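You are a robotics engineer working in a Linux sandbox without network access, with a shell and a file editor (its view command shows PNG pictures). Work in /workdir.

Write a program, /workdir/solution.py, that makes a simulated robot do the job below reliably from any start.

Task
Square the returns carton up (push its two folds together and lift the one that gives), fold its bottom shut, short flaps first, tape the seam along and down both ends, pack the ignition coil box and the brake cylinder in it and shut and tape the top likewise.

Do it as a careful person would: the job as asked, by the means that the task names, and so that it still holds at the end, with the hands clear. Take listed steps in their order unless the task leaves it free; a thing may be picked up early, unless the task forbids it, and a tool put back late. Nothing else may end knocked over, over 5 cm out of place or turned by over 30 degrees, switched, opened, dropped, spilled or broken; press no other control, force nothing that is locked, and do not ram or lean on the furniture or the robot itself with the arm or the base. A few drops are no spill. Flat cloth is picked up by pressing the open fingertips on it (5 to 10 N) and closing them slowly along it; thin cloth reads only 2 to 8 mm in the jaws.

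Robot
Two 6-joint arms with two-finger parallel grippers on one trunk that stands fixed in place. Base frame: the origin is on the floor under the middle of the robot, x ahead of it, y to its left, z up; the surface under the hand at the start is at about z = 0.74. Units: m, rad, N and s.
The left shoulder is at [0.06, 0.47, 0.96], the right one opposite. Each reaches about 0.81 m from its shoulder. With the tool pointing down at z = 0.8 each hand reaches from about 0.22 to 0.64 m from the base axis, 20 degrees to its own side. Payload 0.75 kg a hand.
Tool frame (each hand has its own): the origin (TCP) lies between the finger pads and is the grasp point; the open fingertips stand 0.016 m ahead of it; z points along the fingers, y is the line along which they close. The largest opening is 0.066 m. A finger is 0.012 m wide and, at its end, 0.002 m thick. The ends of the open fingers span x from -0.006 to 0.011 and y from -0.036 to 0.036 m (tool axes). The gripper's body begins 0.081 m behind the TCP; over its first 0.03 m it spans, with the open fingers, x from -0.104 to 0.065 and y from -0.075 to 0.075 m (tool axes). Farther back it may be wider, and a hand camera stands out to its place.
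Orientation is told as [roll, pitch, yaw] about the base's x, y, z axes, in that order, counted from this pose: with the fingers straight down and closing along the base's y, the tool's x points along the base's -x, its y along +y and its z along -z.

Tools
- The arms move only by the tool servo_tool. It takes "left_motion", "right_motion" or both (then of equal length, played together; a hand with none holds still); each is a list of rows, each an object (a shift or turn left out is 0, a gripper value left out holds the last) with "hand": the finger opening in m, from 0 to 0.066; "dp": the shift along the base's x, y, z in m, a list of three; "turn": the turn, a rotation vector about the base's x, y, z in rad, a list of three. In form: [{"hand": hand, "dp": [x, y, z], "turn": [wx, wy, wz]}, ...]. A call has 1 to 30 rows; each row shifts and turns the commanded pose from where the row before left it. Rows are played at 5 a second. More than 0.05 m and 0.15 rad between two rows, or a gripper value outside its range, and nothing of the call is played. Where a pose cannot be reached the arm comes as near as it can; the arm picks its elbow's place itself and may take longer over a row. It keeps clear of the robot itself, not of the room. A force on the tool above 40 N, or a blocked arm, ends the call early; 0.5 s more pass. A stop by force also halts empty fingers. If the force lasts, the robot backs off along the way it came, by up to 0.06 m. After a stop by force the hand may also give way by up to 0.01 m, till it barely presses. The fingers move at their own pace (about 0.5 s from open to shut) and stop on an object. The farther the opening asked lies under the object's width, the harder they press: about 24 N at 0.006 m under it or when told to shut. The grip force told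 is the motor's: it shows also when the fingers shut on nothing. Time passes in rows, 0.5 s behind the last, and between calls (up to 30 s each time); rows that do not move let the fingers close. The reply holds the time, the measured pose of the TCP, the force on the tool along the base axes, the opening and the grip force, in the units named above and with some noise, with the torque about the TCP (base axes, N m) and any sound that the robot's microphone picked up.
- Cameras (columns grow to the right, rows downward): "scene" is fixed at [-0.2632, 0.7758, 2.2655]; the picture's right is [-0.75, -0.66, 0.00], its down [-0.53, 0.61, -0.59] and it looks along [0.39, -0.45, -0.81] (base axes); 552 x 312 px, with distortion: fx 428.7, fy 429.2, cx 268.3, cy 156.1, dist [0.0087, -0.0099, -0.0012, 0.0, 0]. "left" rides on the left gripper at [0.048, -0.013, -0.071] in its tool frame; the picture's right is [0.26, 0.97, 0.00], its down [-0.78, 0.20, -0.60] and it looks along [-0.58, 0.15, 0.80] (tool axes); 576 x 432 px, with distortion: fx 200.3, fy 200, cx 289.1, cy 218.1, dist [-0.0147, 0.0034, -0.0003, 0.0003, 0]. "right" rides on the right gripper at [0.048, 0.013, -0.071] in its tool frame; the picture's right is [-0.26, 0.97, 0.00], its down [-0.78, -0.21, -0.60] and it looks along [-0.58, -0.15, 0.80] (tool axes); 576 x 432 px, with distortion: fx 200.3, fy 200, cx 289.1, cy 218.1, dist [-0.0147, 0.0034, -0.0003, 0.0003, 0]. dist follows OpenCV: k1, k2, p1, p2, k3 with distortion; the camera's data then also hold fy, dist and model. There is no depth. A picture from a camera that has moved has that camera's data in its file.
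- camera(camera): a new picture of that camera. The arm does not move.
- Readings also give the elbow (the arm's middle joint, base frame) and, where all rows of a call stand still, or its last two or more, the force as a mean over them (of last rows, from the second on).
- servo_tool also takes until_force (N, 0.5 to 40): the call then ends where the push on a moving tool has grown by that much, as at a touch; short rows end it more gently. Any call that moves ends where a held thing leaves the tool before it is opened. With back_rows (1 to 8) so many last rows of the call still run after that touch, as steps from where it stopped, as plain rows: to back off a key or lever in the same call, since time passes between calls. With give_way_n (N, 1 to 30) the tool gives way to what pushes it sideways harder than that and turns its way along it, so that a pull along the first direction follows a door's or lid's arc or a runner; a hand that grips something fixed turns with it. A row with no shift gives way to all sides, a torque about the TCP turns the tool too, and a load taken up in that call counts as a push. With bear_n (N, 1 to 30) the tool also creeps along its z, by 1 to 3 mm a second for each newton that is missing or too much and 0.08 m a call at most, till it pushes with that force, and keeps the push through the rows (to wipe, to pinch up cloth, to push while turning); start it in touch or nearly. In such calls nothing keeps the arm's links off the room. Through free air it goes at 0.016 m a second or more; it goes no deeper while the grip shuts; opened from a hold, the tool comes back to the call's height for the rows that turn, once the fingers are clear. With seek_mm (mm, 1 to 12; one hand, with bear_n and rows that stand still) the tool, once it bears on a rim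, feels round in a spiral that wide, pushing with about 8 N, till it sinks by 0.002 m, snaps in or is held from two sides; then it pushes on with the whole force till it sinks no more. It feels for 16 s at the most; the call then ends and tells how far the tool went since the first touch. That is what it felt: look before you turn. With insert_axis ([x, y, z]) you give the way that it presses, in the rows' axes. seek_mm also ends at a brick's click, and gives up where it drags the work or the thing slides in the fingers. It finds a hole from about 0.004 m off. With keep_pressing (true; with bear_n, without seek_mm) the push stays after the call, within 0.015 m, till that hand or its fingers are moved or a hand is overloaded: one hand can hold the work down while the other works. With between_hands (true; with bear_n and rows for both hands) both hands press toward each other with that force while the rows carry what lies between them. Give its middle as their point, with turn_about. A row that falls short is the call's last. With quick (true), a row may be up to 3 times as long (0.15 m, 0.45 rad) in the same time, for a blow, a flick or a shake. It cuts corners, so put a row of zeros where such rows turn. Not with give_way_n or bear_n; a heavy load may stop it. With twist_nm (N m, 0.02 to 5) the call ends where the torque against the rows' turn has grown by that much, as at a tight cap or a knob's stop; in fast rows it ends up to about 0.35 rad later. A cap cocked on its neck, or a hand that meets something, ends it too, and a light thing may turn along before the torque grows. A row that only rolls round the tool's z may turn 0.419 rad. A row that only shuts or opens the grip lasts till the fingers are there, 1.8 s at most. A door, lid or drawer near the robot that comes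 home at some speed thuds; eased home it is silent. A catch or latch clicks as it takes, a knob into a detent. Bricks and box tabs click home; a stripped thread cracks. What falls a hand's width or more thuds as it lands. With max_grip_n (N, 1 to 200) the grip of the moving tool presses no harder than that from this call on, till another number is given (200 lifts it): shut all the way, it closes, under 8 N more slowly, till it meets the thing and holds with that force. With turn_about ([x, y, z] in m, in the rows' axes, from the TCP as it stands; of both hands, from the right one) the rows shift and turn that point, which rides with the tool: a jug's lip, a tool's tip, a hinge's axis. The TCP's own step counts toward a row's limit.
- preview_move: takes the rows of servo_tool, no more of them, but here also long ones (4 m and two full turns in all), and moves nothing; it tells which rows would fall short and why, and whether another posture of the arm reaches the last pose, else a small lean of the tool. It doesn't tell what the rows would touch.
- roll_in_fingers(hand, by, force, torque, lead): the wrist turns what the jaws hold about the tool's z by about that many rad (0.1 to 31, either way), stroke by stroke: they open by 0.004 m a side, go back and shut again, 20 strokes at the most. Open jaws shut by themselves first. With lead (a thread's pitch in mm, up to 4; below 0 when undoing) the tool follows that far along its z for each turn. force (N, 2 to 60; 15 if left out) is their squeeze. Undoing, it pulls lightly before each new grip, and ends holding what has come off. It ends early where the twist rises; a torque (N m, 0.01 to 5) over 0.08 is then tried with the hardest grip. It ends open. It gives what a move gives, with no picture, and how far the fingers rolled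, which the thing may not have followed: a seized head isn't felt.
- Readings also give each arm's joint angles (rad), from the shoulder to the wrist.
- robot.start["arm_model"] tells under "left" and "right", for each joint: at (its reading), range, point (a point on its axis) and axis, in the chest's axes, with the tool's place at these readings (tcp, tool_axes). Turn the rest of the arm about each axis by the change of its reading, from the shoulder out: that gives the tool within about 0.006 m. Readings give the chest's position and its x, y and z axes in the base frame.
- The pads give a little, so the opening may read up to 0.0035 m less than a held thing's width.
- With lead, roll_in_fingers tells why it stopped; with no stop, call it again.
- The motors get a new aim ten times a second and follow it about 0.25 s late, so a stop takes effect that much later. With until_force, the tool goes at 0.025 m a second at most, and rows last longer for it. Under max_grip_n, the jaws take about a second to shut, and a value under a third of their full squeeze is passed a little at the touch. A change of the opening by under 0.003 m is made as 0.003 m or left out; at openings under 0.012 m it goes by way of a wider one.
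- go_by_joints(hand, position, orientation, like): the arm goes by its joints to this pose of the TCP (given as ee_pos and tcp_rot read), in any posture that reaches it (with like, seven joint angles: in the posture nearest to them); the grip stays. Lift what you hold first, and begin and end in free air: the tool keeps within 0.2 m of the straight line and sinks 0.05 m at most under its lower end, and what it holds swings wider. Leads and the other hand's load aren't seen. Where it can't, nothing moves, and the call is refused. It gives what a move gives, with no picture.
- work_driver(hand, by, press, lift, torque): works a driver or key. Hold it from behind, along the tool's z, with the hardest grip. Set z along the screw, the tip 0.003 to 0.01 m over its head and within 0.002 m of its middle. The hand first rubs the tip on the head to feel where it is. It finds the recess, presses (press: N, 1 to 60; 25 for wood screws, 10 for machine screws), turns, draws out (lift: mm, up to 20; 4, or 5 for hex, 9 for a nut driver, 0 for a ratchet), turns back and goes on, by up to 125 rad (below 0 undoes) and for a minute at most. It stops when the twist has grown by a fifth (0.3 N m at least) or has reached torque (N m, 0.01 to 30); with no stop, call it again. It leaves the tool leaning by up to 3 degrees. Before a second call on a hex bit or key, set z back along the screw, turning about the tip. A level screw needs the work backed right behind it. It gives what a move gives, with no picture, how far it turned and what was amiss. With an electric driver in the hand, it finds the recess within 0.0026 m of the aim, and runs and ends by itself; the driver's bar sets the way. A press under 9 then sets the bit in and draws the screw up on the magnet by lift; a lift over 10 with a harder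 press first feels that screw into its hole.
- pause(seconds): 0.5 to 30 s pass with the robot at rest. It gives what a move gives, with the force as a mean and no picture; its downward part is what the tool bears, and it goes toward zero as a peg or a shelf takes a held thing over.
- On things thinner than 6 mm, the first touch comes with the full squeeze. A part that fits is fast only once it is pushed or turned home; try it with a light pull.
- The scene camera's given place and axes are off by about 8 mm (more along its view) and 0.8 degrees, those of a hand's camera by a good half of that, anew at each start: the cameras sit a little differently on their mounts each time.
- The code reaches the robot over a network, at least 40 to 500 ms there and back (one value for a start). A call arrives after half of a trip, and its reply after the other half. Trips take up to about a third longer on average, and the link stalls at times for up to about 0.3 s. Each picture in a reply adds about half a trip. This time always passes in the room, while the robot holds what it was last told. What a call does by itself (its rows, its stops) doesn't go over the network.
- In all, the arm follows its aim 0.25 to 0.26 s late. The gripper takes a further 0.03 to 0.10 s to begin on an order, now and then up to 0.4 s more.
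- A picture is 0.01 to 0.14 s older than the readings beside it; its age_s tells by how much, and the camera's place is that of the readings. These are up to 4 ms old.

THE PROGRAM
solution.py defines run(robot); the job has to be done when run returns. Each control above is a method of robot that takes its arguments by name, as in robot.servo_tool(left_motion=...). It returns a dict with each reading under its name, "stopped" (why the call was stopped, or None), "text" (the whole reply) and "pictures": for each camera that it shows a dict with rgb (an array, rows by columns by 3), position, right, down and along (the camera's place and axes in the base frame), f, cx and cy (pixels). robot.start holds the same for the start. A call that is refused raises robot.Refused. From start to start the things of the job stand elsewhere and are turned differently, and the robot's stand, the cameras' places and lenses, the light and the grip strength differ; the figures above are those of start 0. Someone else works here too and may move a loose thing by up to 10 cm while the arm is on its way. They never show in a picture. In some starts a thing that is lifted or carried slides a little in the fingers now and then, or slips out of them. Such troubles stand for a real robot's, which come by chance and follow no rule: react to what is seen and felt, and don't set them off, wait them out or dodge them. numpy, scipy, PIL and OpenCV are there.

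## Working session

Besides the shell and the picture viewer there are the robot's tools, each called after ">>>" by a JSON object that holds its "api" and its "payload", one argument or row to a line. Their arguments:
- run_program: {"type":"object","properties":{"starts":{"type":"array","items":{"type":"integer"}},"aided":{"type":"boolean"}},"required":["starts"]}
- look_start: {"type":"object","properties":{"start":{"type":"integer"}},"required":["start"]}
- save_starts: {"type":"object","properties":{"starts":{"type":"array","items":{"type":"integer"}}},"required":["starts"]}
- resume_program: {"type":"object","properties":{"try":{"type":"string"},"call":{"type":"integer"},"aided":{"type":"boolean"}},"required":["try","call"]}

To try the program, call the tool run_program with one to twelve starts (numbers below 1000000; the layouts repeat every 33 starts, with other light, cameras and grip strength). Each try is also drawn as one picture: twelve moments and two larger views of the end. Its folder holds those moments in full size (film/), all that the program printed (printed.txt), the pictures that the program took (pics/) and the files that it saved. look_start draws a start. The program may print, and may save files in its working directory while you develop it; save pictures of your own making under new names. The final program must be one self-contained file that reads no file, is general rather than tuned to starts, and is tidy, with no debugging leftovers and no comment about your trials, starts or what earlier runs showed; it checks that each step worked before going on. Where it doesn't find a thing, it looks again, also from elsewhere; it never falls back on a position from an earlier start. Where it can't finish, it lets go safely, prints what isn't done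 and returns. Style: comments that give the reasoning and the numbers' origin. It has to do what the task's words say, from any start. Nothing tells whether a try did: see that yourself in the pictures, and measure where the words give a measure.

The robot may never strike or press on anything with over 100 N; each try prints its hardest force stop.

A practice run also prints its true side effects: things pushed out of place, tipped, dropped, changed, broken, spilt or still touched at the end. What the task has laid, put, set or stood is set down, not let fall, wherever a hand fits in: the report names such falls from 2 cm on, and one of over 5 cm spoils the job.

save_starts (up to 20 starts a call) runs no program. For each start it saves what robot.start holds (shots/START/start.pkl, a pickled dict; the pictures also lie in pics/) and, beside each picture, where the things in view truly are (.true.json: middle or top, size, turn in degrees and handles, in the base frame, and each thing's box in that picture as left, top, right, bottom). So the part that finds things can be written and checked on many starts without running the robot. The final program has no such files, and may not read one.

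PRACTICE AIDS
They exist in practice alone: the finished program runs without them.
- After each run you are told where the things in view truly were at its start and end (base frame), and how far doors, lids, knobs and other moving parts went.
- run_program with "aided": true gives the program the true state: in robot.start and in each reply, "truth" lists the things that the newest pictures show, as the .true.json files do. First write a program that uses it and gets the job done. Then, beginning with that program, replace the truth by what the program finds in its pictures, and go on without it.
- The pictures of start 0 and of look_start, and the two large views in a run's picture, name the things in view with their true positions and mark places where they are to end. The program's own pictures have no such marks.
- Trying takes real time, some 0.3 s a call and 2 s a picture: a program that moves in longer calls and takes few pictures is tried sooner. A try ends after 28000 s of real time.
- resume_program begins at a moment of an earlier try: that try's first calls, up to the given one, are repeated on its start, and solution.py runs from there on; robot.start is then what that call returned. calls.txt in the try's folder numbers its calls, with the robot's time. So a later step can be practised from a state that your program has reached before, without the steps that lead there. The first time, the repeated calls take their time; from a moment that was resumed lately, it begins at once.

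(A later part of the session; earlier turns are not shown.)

```bash
cd /workdir; wc -l src/*.py
```

```text
   370 src/p1_arm.py
   280 src/p2_eye.py
   172 src/p3_things.py
   261 src/p4_place.py
   206 src/p5_tube.py
    85 src/p6_flaps.py
   276 src/p7_gun.py
   202 src/p8_parts.py
   186 src/p9_job.py
  2038 total
```

```bash
cd /workdir; cat src/p7_gun.py
```

```text
# ---------------------------------------------------------------------------------------------- the tape gun

def held(grasp):
    """The gun's frame in the tool's axes. It pivots about the line of the jaws (0: along the fingers), may lie
    shifted along its x and z, and has about 6 degrees of swing either way between the fingers."""
    pivot, x, z, swing = grasp
    R = about(Y, pivot) @ frame(-X, Z) @ about(Z, swing)
    return -R @ V(x, 0, z), R


# Only with the gun pivoted this far does the arm reach both end walls.
PIVOT = 39

# Ways of the roller's middle: y and z from the middle of the top, the slope of the handle, the push in y and z, and
# the swing that this push gives the gun. The roller touches the top at z = 0.014 and the end walls at y = 0.136;
# tape sticks from about 5 N on. The push is taken off before each corner, or the roller would jump there.
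TACK = [(-.075, .03, 72, 0, 0, 0), (-.075, .014, 72, 0, -9, 0), (-.11, .014, 72, -2, -9, 3), (-.143, .014, 72, 0, 0, 0),
        (-.141, -.012, 72, 0, 0, 0), (-.138, -.022, 72, 3, -3, 0)]
UP_LEFT_WALL = [(.136, -.04, 95, -6, 0, 8), (.136, -.022, 94, -6, 2, 8), (.136, -.005, 92, -6, 2, 8)]
HARDER = V(0, 0, 0, -1.5, 0, 1)
# The handle sinks on the way, since the blade would else meet the right edge and cut too soon.
ALONG_SEAM = [(.136, -.002, 88, -3, 2, 2), (.136, .016, 85, -2, 2, 2), (.126, .025, 80, -3, 1, 2), (.11, .023, 78, -3, 0, 2),
              (.11, .014, 78, -3, -9, 2), (.03, .014, 70, -3, -9, 3), (-.04, .014, 62, -3, -9, 5),
              (-.09, .014, 48, -3, -8, 6), (-.113, .014, 38, -3, -6, 6), (-.114, .015, 37, -2, -1, 1),
              (-.136, .018, 36, -1, 0, 0), (-.146, .006, 35, 0, 0, 0), (-.143, -.011, 35, 0, 0, 0)]
DOWN_RIGHT_WALL = [(-.137, -.011, 35, 5, 0, 0), (-.137, -.011, 35, 8, 0, -3), (-.137, -.011, 35, 10, 0, -6),
                   (-.137, -.03, 35, 10, -3, -6), (-.137, -.05, 35, 10, -3, -6)]


class Gun(Flaps):

    tilt, aside, twist = PIVOT + 9, 0, 0

    def set_grasp(self, grasp):
        self.grasp, (p, R) = grasp, held(grasp)
        balls = V((-.04, 0, 0, .022), (.05, 0, 0, .03), (*ROLL, .058), (.19, -.015, 0, .035), (*ROLLER, .028))
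        self.load[RIGHT] = np.c_[p + balls[:, :3] @ R.T, balls[:, 3]]
        self.nose[RIGHT], self.burden[RIGHT] = p + R @ ROLLER, (4.5 * Z, p + R @ V(.11, .01, 0))

    def see_grasp(self):
        """Measures how the gun sits, in its hand's own picture and in one taken by the other hand."""
        def solids(grasp):
            return placed(chain(self.pose(RIGHT), held(grasp)), GUN)

        self.travel(RIGHT, self.gun_at(-.075, .12, 72))
        p, R = chain(self.pose(RIGHT), held(self.grasp))
        views = [self.picture(RIGHT), self.look(LEFT, p + R @ ROLL, 80, 35, .25)]
        views[0].hidden, views[1].hidden = [], self.hiding(LEFT, loads=False)
        match = Match(views, [red, orange], 2)
        grasp, _ = match.best(solids, self.grasp, V(6, .01, .006, 4), V(24, 0, 0, 0))
        LOG('  see_grasp', np.round(grasp * V(1, 1e3, 1e3, 1), 1), round(match.covered(solids(grasp)).mean(), 2)); self.guntell()
        if match.covered(solids(grasp)).mean() < .3:
            raise Trouble('the tape gun does not sit in the hand as it should')
        self.set_grasp(grasp * V(1, 1, 1, 0))

    def see_gun(self):
        if self.gun.name not in self.things:  # it has slipped out of the hand, and may have knocked the carton
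            self.see_carton()
        fallen = [(V(.5, y, 0), (.3, .45, 180)) for y in (-.4, -.15, -.7)]
        self.see_thing(RIGHT, self.gun, [GUN_AREA, *fallen], rests=GUN_RESTS)

    def gun_is_home(self):
        return self.gun.rest == GUN_RESTS[0] and (abs(self.gun.spot - self.gun_place) < V(.025, .025, 12)).all()

    def gun_grasp(self):
        """Takes the handle from behind and above, more steeply or askew if that is easier on the wrist or leaves more
        room. Gives the grasp, by how much the gun is rolled from the way it is held for taping, and the tool's pose."""
        arm, room, (_, rise, roll), choice = self.arm[RIGHT], stack(self.beside(self.gun)), self.gun.rest, []
        ways = (65, 0), (75, 0), (55, 0), (88, 0), (88, 9), (88, -9)
        for (pivot, askew), twist in itertools.product(ways, (90, -90) if roll % 180 else (0,)):
            side = 1 if roll == twist else -1
            grasp = V(-(pivot + rise) * side, .008, .008 * side, 0)
            pose = chain(self.gun.pose(), chain((0 * Z, about(X, -twist)), inverse(held(grasp + V(0, 0, 0, askew)))))
            qs = [arm.joints(shifted(pose, Z * up)) for up in (0, .04, .08, .12)]
            if all(q is not None for q in qs) and (gap := min(self.gap(RIGHT, q, .05, room) for q in qs)) > .003:
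                choice.append((min(arm.spare(pose), gap, .018 if pivot < 80 else .006) - askew ** 2, grasp, twist, pose))
        return max(choice, key=lambda entry: entry[0])[1:] if choice else None

    def take_gun(self):
        """A gun that has fallen may lie so close to the carton that the carton has to go, or stand on edge."""
        self.park(LEFT)
        self.see_gun()
        if self.gun_place is None:
            self.gun_place = self.home_for_gun()
        found = self.gun_grasp()
        if not found:
            self.carry(self.middle_spot() + .08 * Y)
            raise Trouble('there is no room to take the tape gun')
        grasp, twist, pose = found
        thickness = .036 if twist else .022  # of the handle
        self.travel(RIGHT, shifted(pose, Z * .09), thickness + .028)
        self.to({RIGHT: shifted(pose, Z * .045)}, .015, free=True)
        self.still_there(RIGHT, self.gun)
        self.to({RIGHT: shifted(pose, Z * .005)}, .01, free=True)
        self.to({RIGHT: pose}, .003, free=True)
        self.settle([RIGHT], .003)
        self.grip({RIGHT: 0}, 5)
        if not -.007 < self.width(RIGHT) - thickness < .005:
            self.grip({RIGHT: thickness + .028})
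            raise Trouble('the tape gun is not between the fingers')
        self.holding.add(RIGHT)
        del self.things[self.gun.name]
        self.twist = twist
        self.by({RIGHT: Z * .12}, .012)
        self.set_grasp(V(-10, *grasp[1:]))
        if not self.gun_is_home():
            self.lift_out()
        if twist:
            self.put_gun_back()
            raise Trouble('the tape gun stood on edge')

    def lift_out(self):
        """Goes on up till the gun hangs straight down, so that it can be taken out from between other things."""
        (p, R), shoulder = self.aim[RIGHT], self.arm[RIGHT].shoulder
        out = (p - shoulder)[:2]
        upright = turn(np.cross(R[:, 2], -Z)) @ R
        self.to({RIGHT: (V(*shoulder[:2] + unit(out) * min(norm(out), .52), 1.02), upright)}, .012)
        self.grip({RIGHT: 0}, 6, max_grip_n=10)
        self.grip({RIGHT: 0}, max_grip_n=200)
        self.set_grasp(V(0, 0, 0, 0))
        self.travel(RIGHT, (V(.45, -.6, 1.06), DOWN))

    def hang_gun(self):
        """Leans the hand back, which undoes the pivoting."""
        self.through({RIGHT: [(V(.4, -.61, 1.08), about(Y, -lean) @ DOWN) for lean in (self.grasp[0], -20)]}, .012)
        self.set_grasp(V(10, 0, 0, 0))

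    def tilt_gun(self):
        """The gun's weight pivots it in the jaws as the hand leans. In the full grip it would go by jerks and end
        21 to 49 degrees from straight down; eased to 10 N it ends 7 to 10 degrees from it."""
        def pose(angle):
            return V(.5, -.58, np.interp(angle, (25, 40, 70), (1.06, 1.08, 1.22))), about(Y, -angle) @ DOWN

        self.to({RIGHT: pose(20)}, .012)
        self.grip({RIGHT: 0}, max_grip_n=10)
        self.through({RIGHT: [pose(angle) for angle in np.linspace(20, self.tilt, 4)]}, .006)
        self.hold([RIGHT], 5)
        self.grip({RIGHT: 0}, max_grip_n=200)
        self.set_grasp(V(PIVOT, 0, -.008, 0))
        self.gun_aside()

    def gun_aside(self):
        self.travel(RIGHT, (V(.45, -.55, 1.15), about(Y, -self.grasp[0]) @ DOWN))

    def way_home(self, spot):
        """Poses that lay the gun down: its front is drawn back over the table, 2 cm for each cm that the hand sinks,
        so that it cannot jam. Only once it lies flatter than 45 degrees does the hand rise upright."""
        shift = np.clip(.52 - norm(spot[:2] - self.arm[RIGHT].shoulder[:2]), -.14, .04)
        places = (shift + .1, .33, 55), (shift + .1, .275, 55), (shift - .06, .19, 55), (shift / 2 - .03, .115, 44), (.004, .037, 25)
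        return [chain(on_table(*spot), (V(x, 0, z), about(Y, -lean) @ DOWN)) for x, z, lean in places]

    def home_for_gun(self):
        """Where it lies, but turned a little about its middle if it points straight away from the shoulder: laying
        it down there would take the wrist through straight."""
        def spare(spot):
            way = self.way_home(spot)
            return min(self.arm[RIGHT].spare(between(a, b, share)) for a, b in zip(way, way[1:]) for share in np.linspace(0, 1, 9))

        middle, yaw = self.gun.box()[0], self.gun.spot[2]
        spots = [V(*(middle - self.gun.bounds[0][0] * heading(yaw + a, 0))[:2], yaw + a) for a in (0, 5, -5, 10, -10, 14, -14)]
        return max(spots, key=lambda spot: min(spare(spot), .017))

    def put_gun_back(self):
        """A gun that was taken on edge is tipped toward its side plate by 50 degrees, twice what overbalances it."""
        self.hang_gun()
        way = self.way_home(self.gun_place)
        self.through({RIGHT: way[:2]}, .012, free=True)
        self.through({RIGHT: way[2:]}, .008, push={RIGHT: 0 * Z})
        self.burden[RIGHT] = 0 * Z, 0 * Z
        self.settle([RIGHT], .003)
        tipped = about(heading(self.gun_place[2], 0), -50 * np.sign(self.twist))
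        p, R = self.aim[RIGHT]
        self.to({RIGHT: (p + Z * (.004 if self.twist else -.008), tipped @ R)}, .008 if self.twist else .004)
        self.let_go(RIGHT)
        self.grip({RIGHT: OPEN if self.twist else .05}, 4)
        self.by({RIGHT: tipped @ Z * .09}, .015, free=True)
        self.gun.spot, self.gun.rest = self.gun_place, GUN_RESTS[0]
        self.things[self.gun.name] = self.gun.box()

    def gun_at(self, y, z, slope, swing=0):
        """The tool's pose with the roller's middle here over the seam, and the handle rising at this slope. Tape
        takes only within 12 mm of the seam, and past the left wall the drag carries the roller 8 mm to the far side."""
        R, x = frame(X, heading(90, -slope)), self.aside + np.interp(slope, (85, 92), (-.008, 0))
        grasp = self.grasp + V(0, 0, 0, swing)
        return chain(chain(self.top(), (V(x, y, z) - R @ ROLLER, R)), inverse(held(grasp)))

    def roll(self, rows, until=None):
        """Takes the roller along the rows, or till that sound: tape rips off the roll and snaps when it parts.
        After a mishap the tape is torn off while the left hand still holds the carton down."""
        for y, z, slope, sideways, upward, swing in rows:
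            self.heard = ''
            try:
                self.to({RIGHT: self.gun_at(y, z, slope, swing)}, .005, push={RIGHT: self.top()[1] @ V(0, sideways, upward)})
            except Trouble:
                self.press({LEFT: -15 * Z})
                self.fly((1.2 * y, z + .01, slope), (1.2 * y, .04, np.clip(slope, 60, 80)), (-.21, .08, 65))
                raise
            if until and until in self.heard:
                return True

    def fly(self, *places):
        self.through({RIGHT: [self.gun_at(*place) for place in places]}, .015, free=True)

    def lift_left(self):
        self.press({LEFT: -2 * Z})
        self.by({LEFT: V(0, .015, .06)}, .01, free=True)

    def tack(self):
        """A short piece of tape keeps the flaps shut, so that the left hand can leave the seam."""
        self.hold_flaps()
        self.fly((-.075, .04, 72))
        self.roll(TACK, until='snap')
        self.fly((-.16, 0, 72), (-.17, .08, 72))
        self.lift_left()

    def tape_seam(self):
        """One strip from 5 cm down the left wall over the top to 5 cm down the right wall, where the handle is
        raised till the blade cuts."""
        self.anchor()
        self.fly((.1, .06, 76), (.16, .035, 80), (.16, -.04, 93))
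        stuck = self.roll([(.138, -.04, 95, -3, 0, 2)], until='rip')
        for more in np.arange(3)[:, None] * HARDER:
            if self.roll(UP_LEFT_WALL[:1] + more, until='rip') or stuck:
                break
        self.roll([*(UP_LEFT_WALL[1:] + more), *ALONG_SEAM, *DOWN_RIGHT_WALL])
        self.roll([(-.137, -.05, slope, 9, 0, -6) for slope in (48, 55, 62)], until='snap')
        self.fly((-.15, -.05, 55), (-.19, -.02, 60), (-.21, .08, 65))
        self.lift_left()

    def reach_to_spare(self, spot, grasp=V(PIVOT, 0, -.008, 0)):
        """For taping the carton at this spot, and for carrying it there and away."""
        trial = copy.copy(self)
        trial.carton, trial.grasp = copy.deepcopy(self.carton), grasp
        trial.carton.state[[0, 1, 3]] = spot
        poses = [(RIGHT, trial.gun_at(*row[:3], row[5])) for row in [*(UP_LEFT_WALL + HARDER), *ALONG_SEAM, *DOWN_RIGHT_WALL][::2]]
        poses += [(RIGHT, trial.gun_at(.16, -.04, 93)), (LEFT, trial.on_seam(.08)), (LEFT, trial.on_near_flap(.04))]
        for out in (0, .05):
            poses += end_holds(trial.carton.pose()[0], spot[2], 0, 12, out).items()
        return min(self.arm[h].spare(pose) for h, pose in poses)

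    def taping_spot(self):
        """The spot on the table and before the leaflet that leaves the arms the most reach to spare."""
        room = stack([*DECK, *(box for box in self.things.values() if not self.in_carton(box[0]))])

        def score(spot):
            points, spare = outline_points((*on_table(*spot), V(EDGE, END, 0))), self.reach_to_spare(spot)
            if spare < 0:
                return spare
            holds = end_holds(V(*spot[:2], self.carton.state[2]), spot[2], 0, 12, .04)
            return min(spare, box_distance(points, room).min(), points[:, 0].min() + .02 - self.table.near_edge(),
                       self.gap(RIGHT, self.arm[RIGHT].joints(holds[RIGHT]), 0, room) + .015)

        spots = itertools.product(np.arange(.32, .41, .015), np.arange(-.21, -.15, .01), range(3, 19, 3))
        return max(map(np.array, spots), key=score)

    def bare_points(self):
        """How many points along the seam and down the ends no picture shows tape on both sides of. Tape is yellower
        than the board beside it, but not where it glares, hence the many directions."""
        p, R = self.top()
        stretches = [(Z, [(0, y, .002) for y in np.linspace(-.115, .115, 24)])]
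        stretches += [(side * Y, [(0, side * END, -z) for z in (.012, .02, .028, .036)]) for side in SIDE.values()]
        taped = [np.zeros((2, len(points)), bool) for _, points in stretches]
        for (turned, elevation, y), h in itertools.product(((95, 35, .1), (110, 65, .04), (40, 62, 0), (60, 40, .08)), SIDE):
            view = self.look(h, p + R @ Y * y * SIDE[h], 180 - turned * SIDE[h], elevation, .3)
            self.park(h)
            for found, (normal, points) in zip(taped, stretches):
                across = p + (V(*points) + V(-.05, -.008, .008, .05)[:, None, None] * X) @ R.T
                yellow, shown = view.at(view.yellow, across), view.at(view.gains(cardboard, 1), across) != 0
                if unit(view.pose[0] - across[1].mean(0)) @ R @ normal > .25:
                    found |= shown[1:3] & shown[::3] & (yellow[1:3] - yellow[::3] > .2)
            LOG('  tape', *(''.join('.:#'[int(b)] for b in t.sum(0)) for t in taped))
            if np.hstack(taped).all():
                break
        return (~np.hstack(taped).all(0)).sum()
```

```bash
cd /workdir; cat src/p9_job.py; cat src/p6_flaps.py
```

```text
# ---------------------------------------------------------------------------------------------- the job

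class Job(Parts):
    """Each step looks at its work and either finds it done (True) or does the next thing to it."""

    def persist(self, step, *arguments, tries=5):
        troubles = []
        for _ in range(tries):
            try:
                if step(*arguments):
                    return
            except Trouble as trouble:
                troubles.append(str(trouble))
                LOG('!! TROUBLE', step.__name__, trouble)
                self.retreat()
                if troubles.count(str(trouble)) == 3:
                    break
        raise GiveUp(troubles[-1] if troubles else 'it does not come out right')

    def get_bearings(self, leans):
        self.find_flat_carton(next(leans))
        self.survey(self.calibrate())
        return True

    def middle_spot(self):
        """Where both arms reach all of the standing carton alike."""
        return V(max(.335, self.table.near_edge() + .08), 0, 0)

    def clear_table(self, part):
        """Gets the part out of the way of the flat carton and of the left hand, which takes the carton low down,
        and away from where the carton will stand with its flaps spread."""
        self.see_thing(LEFT, part, [PARTS_AREA])
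        flats = [(*carton.pose(), V(.16, .235, .1)) for carton in (self.carton, Carton(*self.flat_spot()))]
        middle = self.middle_spot()
        lanes = [block((0, -1, 0), (middle[0] + x, y, 1)) for x, y in ((.115, .35), (.16, .13))]
        if box_distance(outline_points(part.box()), stack([*lanes, flats[1]])).min() > -.008:
            return True
        self.move_aside(part, stack([*lanes, *flats]), [(*on_table(*middle), V(.135, .135, .19))])

    def square_up(self, heights):
        fold = self.see_carton(*(self.carton.but(fold=angle) for angle in (2, 25, 48, 70, 88, 105))).state[4]
        if fold > 80:
            return True
        spot = self.flat_spot()
        if fold > 45 or fold > 12 and self.stands_at(spot, .07):
            self.overfold()
        elif fold <= 12 and self.stands_at(spot, .018):
            self.carton.state[4] = 2
            self.open_flat(next(heights))
        else:
            self.drag_flat(spot)

    def stand_up(self, shut):
        """Stands the carton with an open end up. The bottom's flaps are those that faced the robot at the start."""
        spot = self.carton.state[[0, 1, 3]]
        c = self.see_carton(self.carton, *(Carton(*spot, False, 90, *ends) for ends in {(shut, 0), (0, shut)}))
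        if c.standing and c.state[9:].max() < 45:
            return True
        self.carry(self.middle_spot(), -180 if c.standing else 90)

    def long_flaps(self, *angles):
        c = self.see_carton(self.carton, *(self.carton.but(long=angle) for angle in angles))
        return c.state[[9 + FAR, 9 + NEAR]]

    def crease_flaps(self):
        """Long flaps that stay upright have jammed on the short ones, which are then folded anew."""
        angles = self.long_flaps(-27, 0, 25, 40, 54)
        if angles.min() > 46:
            return True
        if not self.stands_at(self.middle_spot(), .035):
            return self.carry(self.middle_spot())
        if angles.max() < 15:
            self.fold_short_flaps()
            if self.see_carton(self.carton, self.carton.but(short=0)).state[[9 + R_END, 9 + L_END]].min() < 75:
                return False
        self.fold_long_flaps()

    def spread_flaps(self, limits):
        """The far flap swings along the line of sight, so its angle is seen only roughly: less is asked each time."""
        return self.long_flaps(0, -14, -27).mean() < next(limits) or self.fold_long_flaps(-1)

    def pack(self, part, y, limit):
        """The parts lie crosswise near the middle, where the short flaps swing past them: these leave 44 mm to
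        either side at the height of the coil box and 62 mm at that of the brake cylinder."""
        p, R = self.see_carton().pose()
        if self.see_packed(part):
            if abs((part.pose()[0] - p) @ R[:, 1]) + abs(part.pose()[1][:, 0] @ R[:, 1]) * part.bounds[2][0] < limit:
                return True
        else:
            self.see_thing(LEFT, part, [PARTS_AREA])
        plan = self.plan(part, [(0, V(*(p + R @ V(x, y, 0))[:2], self.carton.state[3])) for x in (-.013, .013)])
        if plan:
            self.move_part(part, *plan)
        elif self.in_carton(part.spot):
            return True
        else:
            self.move_aside(part, stack([(p, R, V(.17, .17, .2))]))

    def place_for_taping(self, spot):
        now = self.see_carton().state[[0, 1, 3]]
        return self.stands_at(spot, .03) and self.reach_to_spare(now) > self.reach_to_spare(spot) / 2 or self.carry(spot)

    def ready_gun(self):
        """Brings the gun's pivot into the range in which the arm reaches and the jaws hold it stiffly."""
        if RIGHT not in self.holding:
            self.take_gun()
            self.tilt_gun()
        self.see_grasp()
        off = self.grasp[0] - PIVOT
        if off < 10 and self.reach_to_spare(self.carton.state[[0, 1, 3]], self.grasp) > 0:
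            return True
        self.gun_aside()
        self.tilt = np.clip(self.tilt - off, 40, 70)
        self.tilt_gun()

    def lay_strip(self):
        if RIGHT in self.holding:
            self.gun_aside()
        shut = self.long_flaps(54, 90).min() > 80
        if self.reach_to_spare(self.carton.state[[0, 1, 3]]) < 0:
            return True
        if not self.ready_gun():
            return False
        if not shut:
            return self.tack()
        self.tape_seam()
        return True

    def return_gun(self):
        if RIGHT not in self.holding:
            self.see_gun()
            if self.gun_is_home():
                return True
            self.take_gun()
            self.tilt_gun()
        self.park(LEFT)
        self.put_gun_back()

    def seal(self, strips):
        """Shuts and tapes the end that is up. A further strip is aimed a little to one side or the other, and after
        the second one a single point may stay unseen."""
        if RIGHT in self.holding:
            self.persist(self.return_gun)
        laid = next(strips)
        if self.carton.state[9:].min() > 80 and self.long_flaps(54, 90).min() > 80:
            if self.bare_points() <= (laid > 1):
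                return True
        else:
            self.persist(self.crease_flaps, tries=6)
        self.aside = (0, -.005, .005)[laid % 3]
        self.persist(self.place_for_taping, self.taping_spot())
        self.persist(self.lay_strip, tries=12)
        with contextlib.suppress(GiveUp):  # a gun that has gone astray does not keep the carton from being finished
            self.persist(self.return_gun)

    def steps(self):
        """What is to be done, the step that does it, its arguments, and how often it may look and act."""
        return [('finding the things', self.get_bearings, [itertools.cycle((0, -15, 15))], 3),
                ('making room beside the carton', self.clear_table, [self.coil], 7),
                ('making room beside the carton', self.clear_table, [self.brake], 7),
                ('squaring the carton', self.square_up, [itertools.cycle((.0084, .0074, .0094))], 12),
                ('standing it bottom up', self.stand_up, [0], 4),
                ('shutting and taping the bottom', self.seal, [itertools.count()], 5),
                ('turning it upright', self.stand_up, [90], 5),
                ('spreading the top flaps', self.spread_flaps, [itertools.count(-22, 6)], 4),
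                ('packing the brake cylinder', self.pack, [self.brake, -.041, .05], 8),
                ('packing the ignition coil box', self.pack, [self.coil, .009, .016], 8),
                ('shutting and taping the top', self.seal, [itertools.count()], 5),
                ('putting the tape gun back', self.return_gun, [], 4)]

    def work(self, first=0):
        steps = self.steps()
        for i, (name, step, arguments, tries) in list(enumerate(steps))[first:]:
            self.stage(i, name)
            try:
                self.persist(step, *arguments, tries=tries)
            except GiveUp as trouble:
                print(f'Stopped, since {trouble}. Not done:', ', '.join(dict.fromkeys(entry[0] for entry in steps[i:])))
                break
        self.stage(len(steps), 'end')
        with contextlib.suppress(Trouble):
            if RIGHT in self.holding:
                self.put_gun_back()
            self.park(*SIDE)


# ---------------------------------------------------------------------------------------------- the flaps

END, EDGE = (LONG + BOARD) / 2, (SHORT + BOARD) / 2  # from the middle to the hinges of the short and long flaps


class Flaps(Tube):

    def top(self):
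        """A frame in the middle of the standing carton's upper end, level with the long flaps' hinges."""
        p, R = self.carton.pose()
        return p + Z * HINGE[0], R

    def fold_pair(self, poses, normal, start, angles, wait):
        """Folds two flaps at once, so that the pushes cancel. poses(angle, radius) are the hands' on the flaps, and
        they push along normal(hand, angle). A hand that stays behind would slide to the hinge and lose its lever,
        so it then pushes harder. A crease keeps 0.6 of its angle once it has been held for some seconds."""
        for h, pose in poses(start, .08).items():
            self.travel(h, backed(pose, .06), 0)
        self.to(poses(start), .012, free=True)
        force = dict.fromkeys(SIDE, 6.)
        for angle in angles:
            self.to(poses(angle), .006, push={h: force[h] * normal(h, angle) for h in SIDE})
            behind = {h: -self.lag(h) @ normal(h, angle) for h in SIDE}
            LOG('   fold', angle, np.round([*force.values()], 1), np.round([*behind.values()], 3))
            if max(behind.values()) > .016:  # a free flap leaves it 9 mm behind at most
                raise Trouble('a flap jams')
            force = {h: np.clip(force[h] + 400 * behind[h], 3, 15) for h in SIDE}
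        self.hold(SIDE, 5 * wait)
        self.through({h: [poses(a)[h] for a in np.linspace(angles[-1], .4 * angles[-1], 4)] for h in SIDE}, .008, free=True)
        self.to({h: backed(self.aim[h], .1) for h in SIDE}, .02, free=True)

    def fold_short_flaps(self):
        """Folded to 154 degrees, which upright fingers just allow, they stay flat by themselves. The grippers'
        bodies, 0.1 m behind the tips, pass between the long flaps with only 10 mm to spare, so a hand whose tip
        has slid sideways leans back toward the middle."""
        top = self.top()

        def poses(angle, radius=.05):
            point = V(0, END, HINGE[1] - HINGE[0]) + radius * heading(-90, 90 - angle) + .005 * heading(90, angle)
            lean = np.interp(angle, (60, 130), (25, 0))
            slid = {h: np.clip(self.lag(h) @ top[1][:, 0], -.012, .012) for h in SIDE}
            return {h: tip_at(top, point * V(1, side, 1), frame(heading(-90 * side, lean - 90) + X * slid[h] / .1, -Y * side))
                    for h, side in SIDE.items()}

        self.fold_pair(poses, lambda h, angle: -top[1] @ heading(90 * SIDE[h], angle), -18,
                       (15, 45, 75, 105, 130, 145, 156), 8)
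        self.carton = self.carton.but(short=92)

    def fold_long_flaps(self, sense=1):
        """Inward, or with sense -1 outward, which makes room for the gripper. The left hand takes the near flap and
        the right hand the far one, each leaning to its own side."""
        top, now = self.top(), self.carton.state[[9 + FAR, 9 + NEAR]]
        if sense > 0:
            start, angles = now.min() - 16, [a for a in (-15, -2, 10, 18, 26, 34, 42, 52, 64, 77, 90) if a > now.min()]
        else:
            start, angles = now.max() + 14, (-8, -20, -32, -45)

        def poses(angle, radius=.068):
            point = V(-EDGE, -.015, 0) + radius * heading(0, 90 - angle) + .005 * sense * heading(180, angle)
            return {h: tip_at(top, point * V(side, side, 1), frame(heading(-90 * side, -48 if sense > 0 else -57), Z))
                    for h, side in SIDE.items()}

        self.fold_pair(poses, lambda h, angle: -sense * top[1] @ heading(90 + 90 * SIDE[h], angle), start, angles, 12)
        self.carton = self.carton.but(long=.6 * angles[-1])

    def on_seam(self, height):
        return tip_at(self.top(), V(0, .045, height), frame(heading(-90, -46), Z))

    def on_near_flap(self, height):
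        return tip_at(self.top(), V(-.064, .05, height), frame(-heading(137, 49), -Z))

    def hold_flaps(self):
        """The left hand's open fingers come down on both long flaps and press them flat."""
        self.travel(LEFT, self.on_seam(.08), OPEN)
        self.to({LEFT: self.on_seam(.055)}, .01, free=True)
        self.to({LEFT: self.on_seam(.006)}, .005, push={LEFT: -14 * Z})
        self.carton = self.carton.but(long=90)

    def anchor(self):
        """The left hand presses on the near flap, out of the gun's way, so that the carton does not slide."""
        self.travel(LEFT, self.on_near_flap(.04), 0)
        self.to({LEFT: self.on_near_flap(.011)}, .008, free=True)
        self.to({LEFT: self.on_near_flap(.005)}, .001, push={LEFT: -20 * Z})
```

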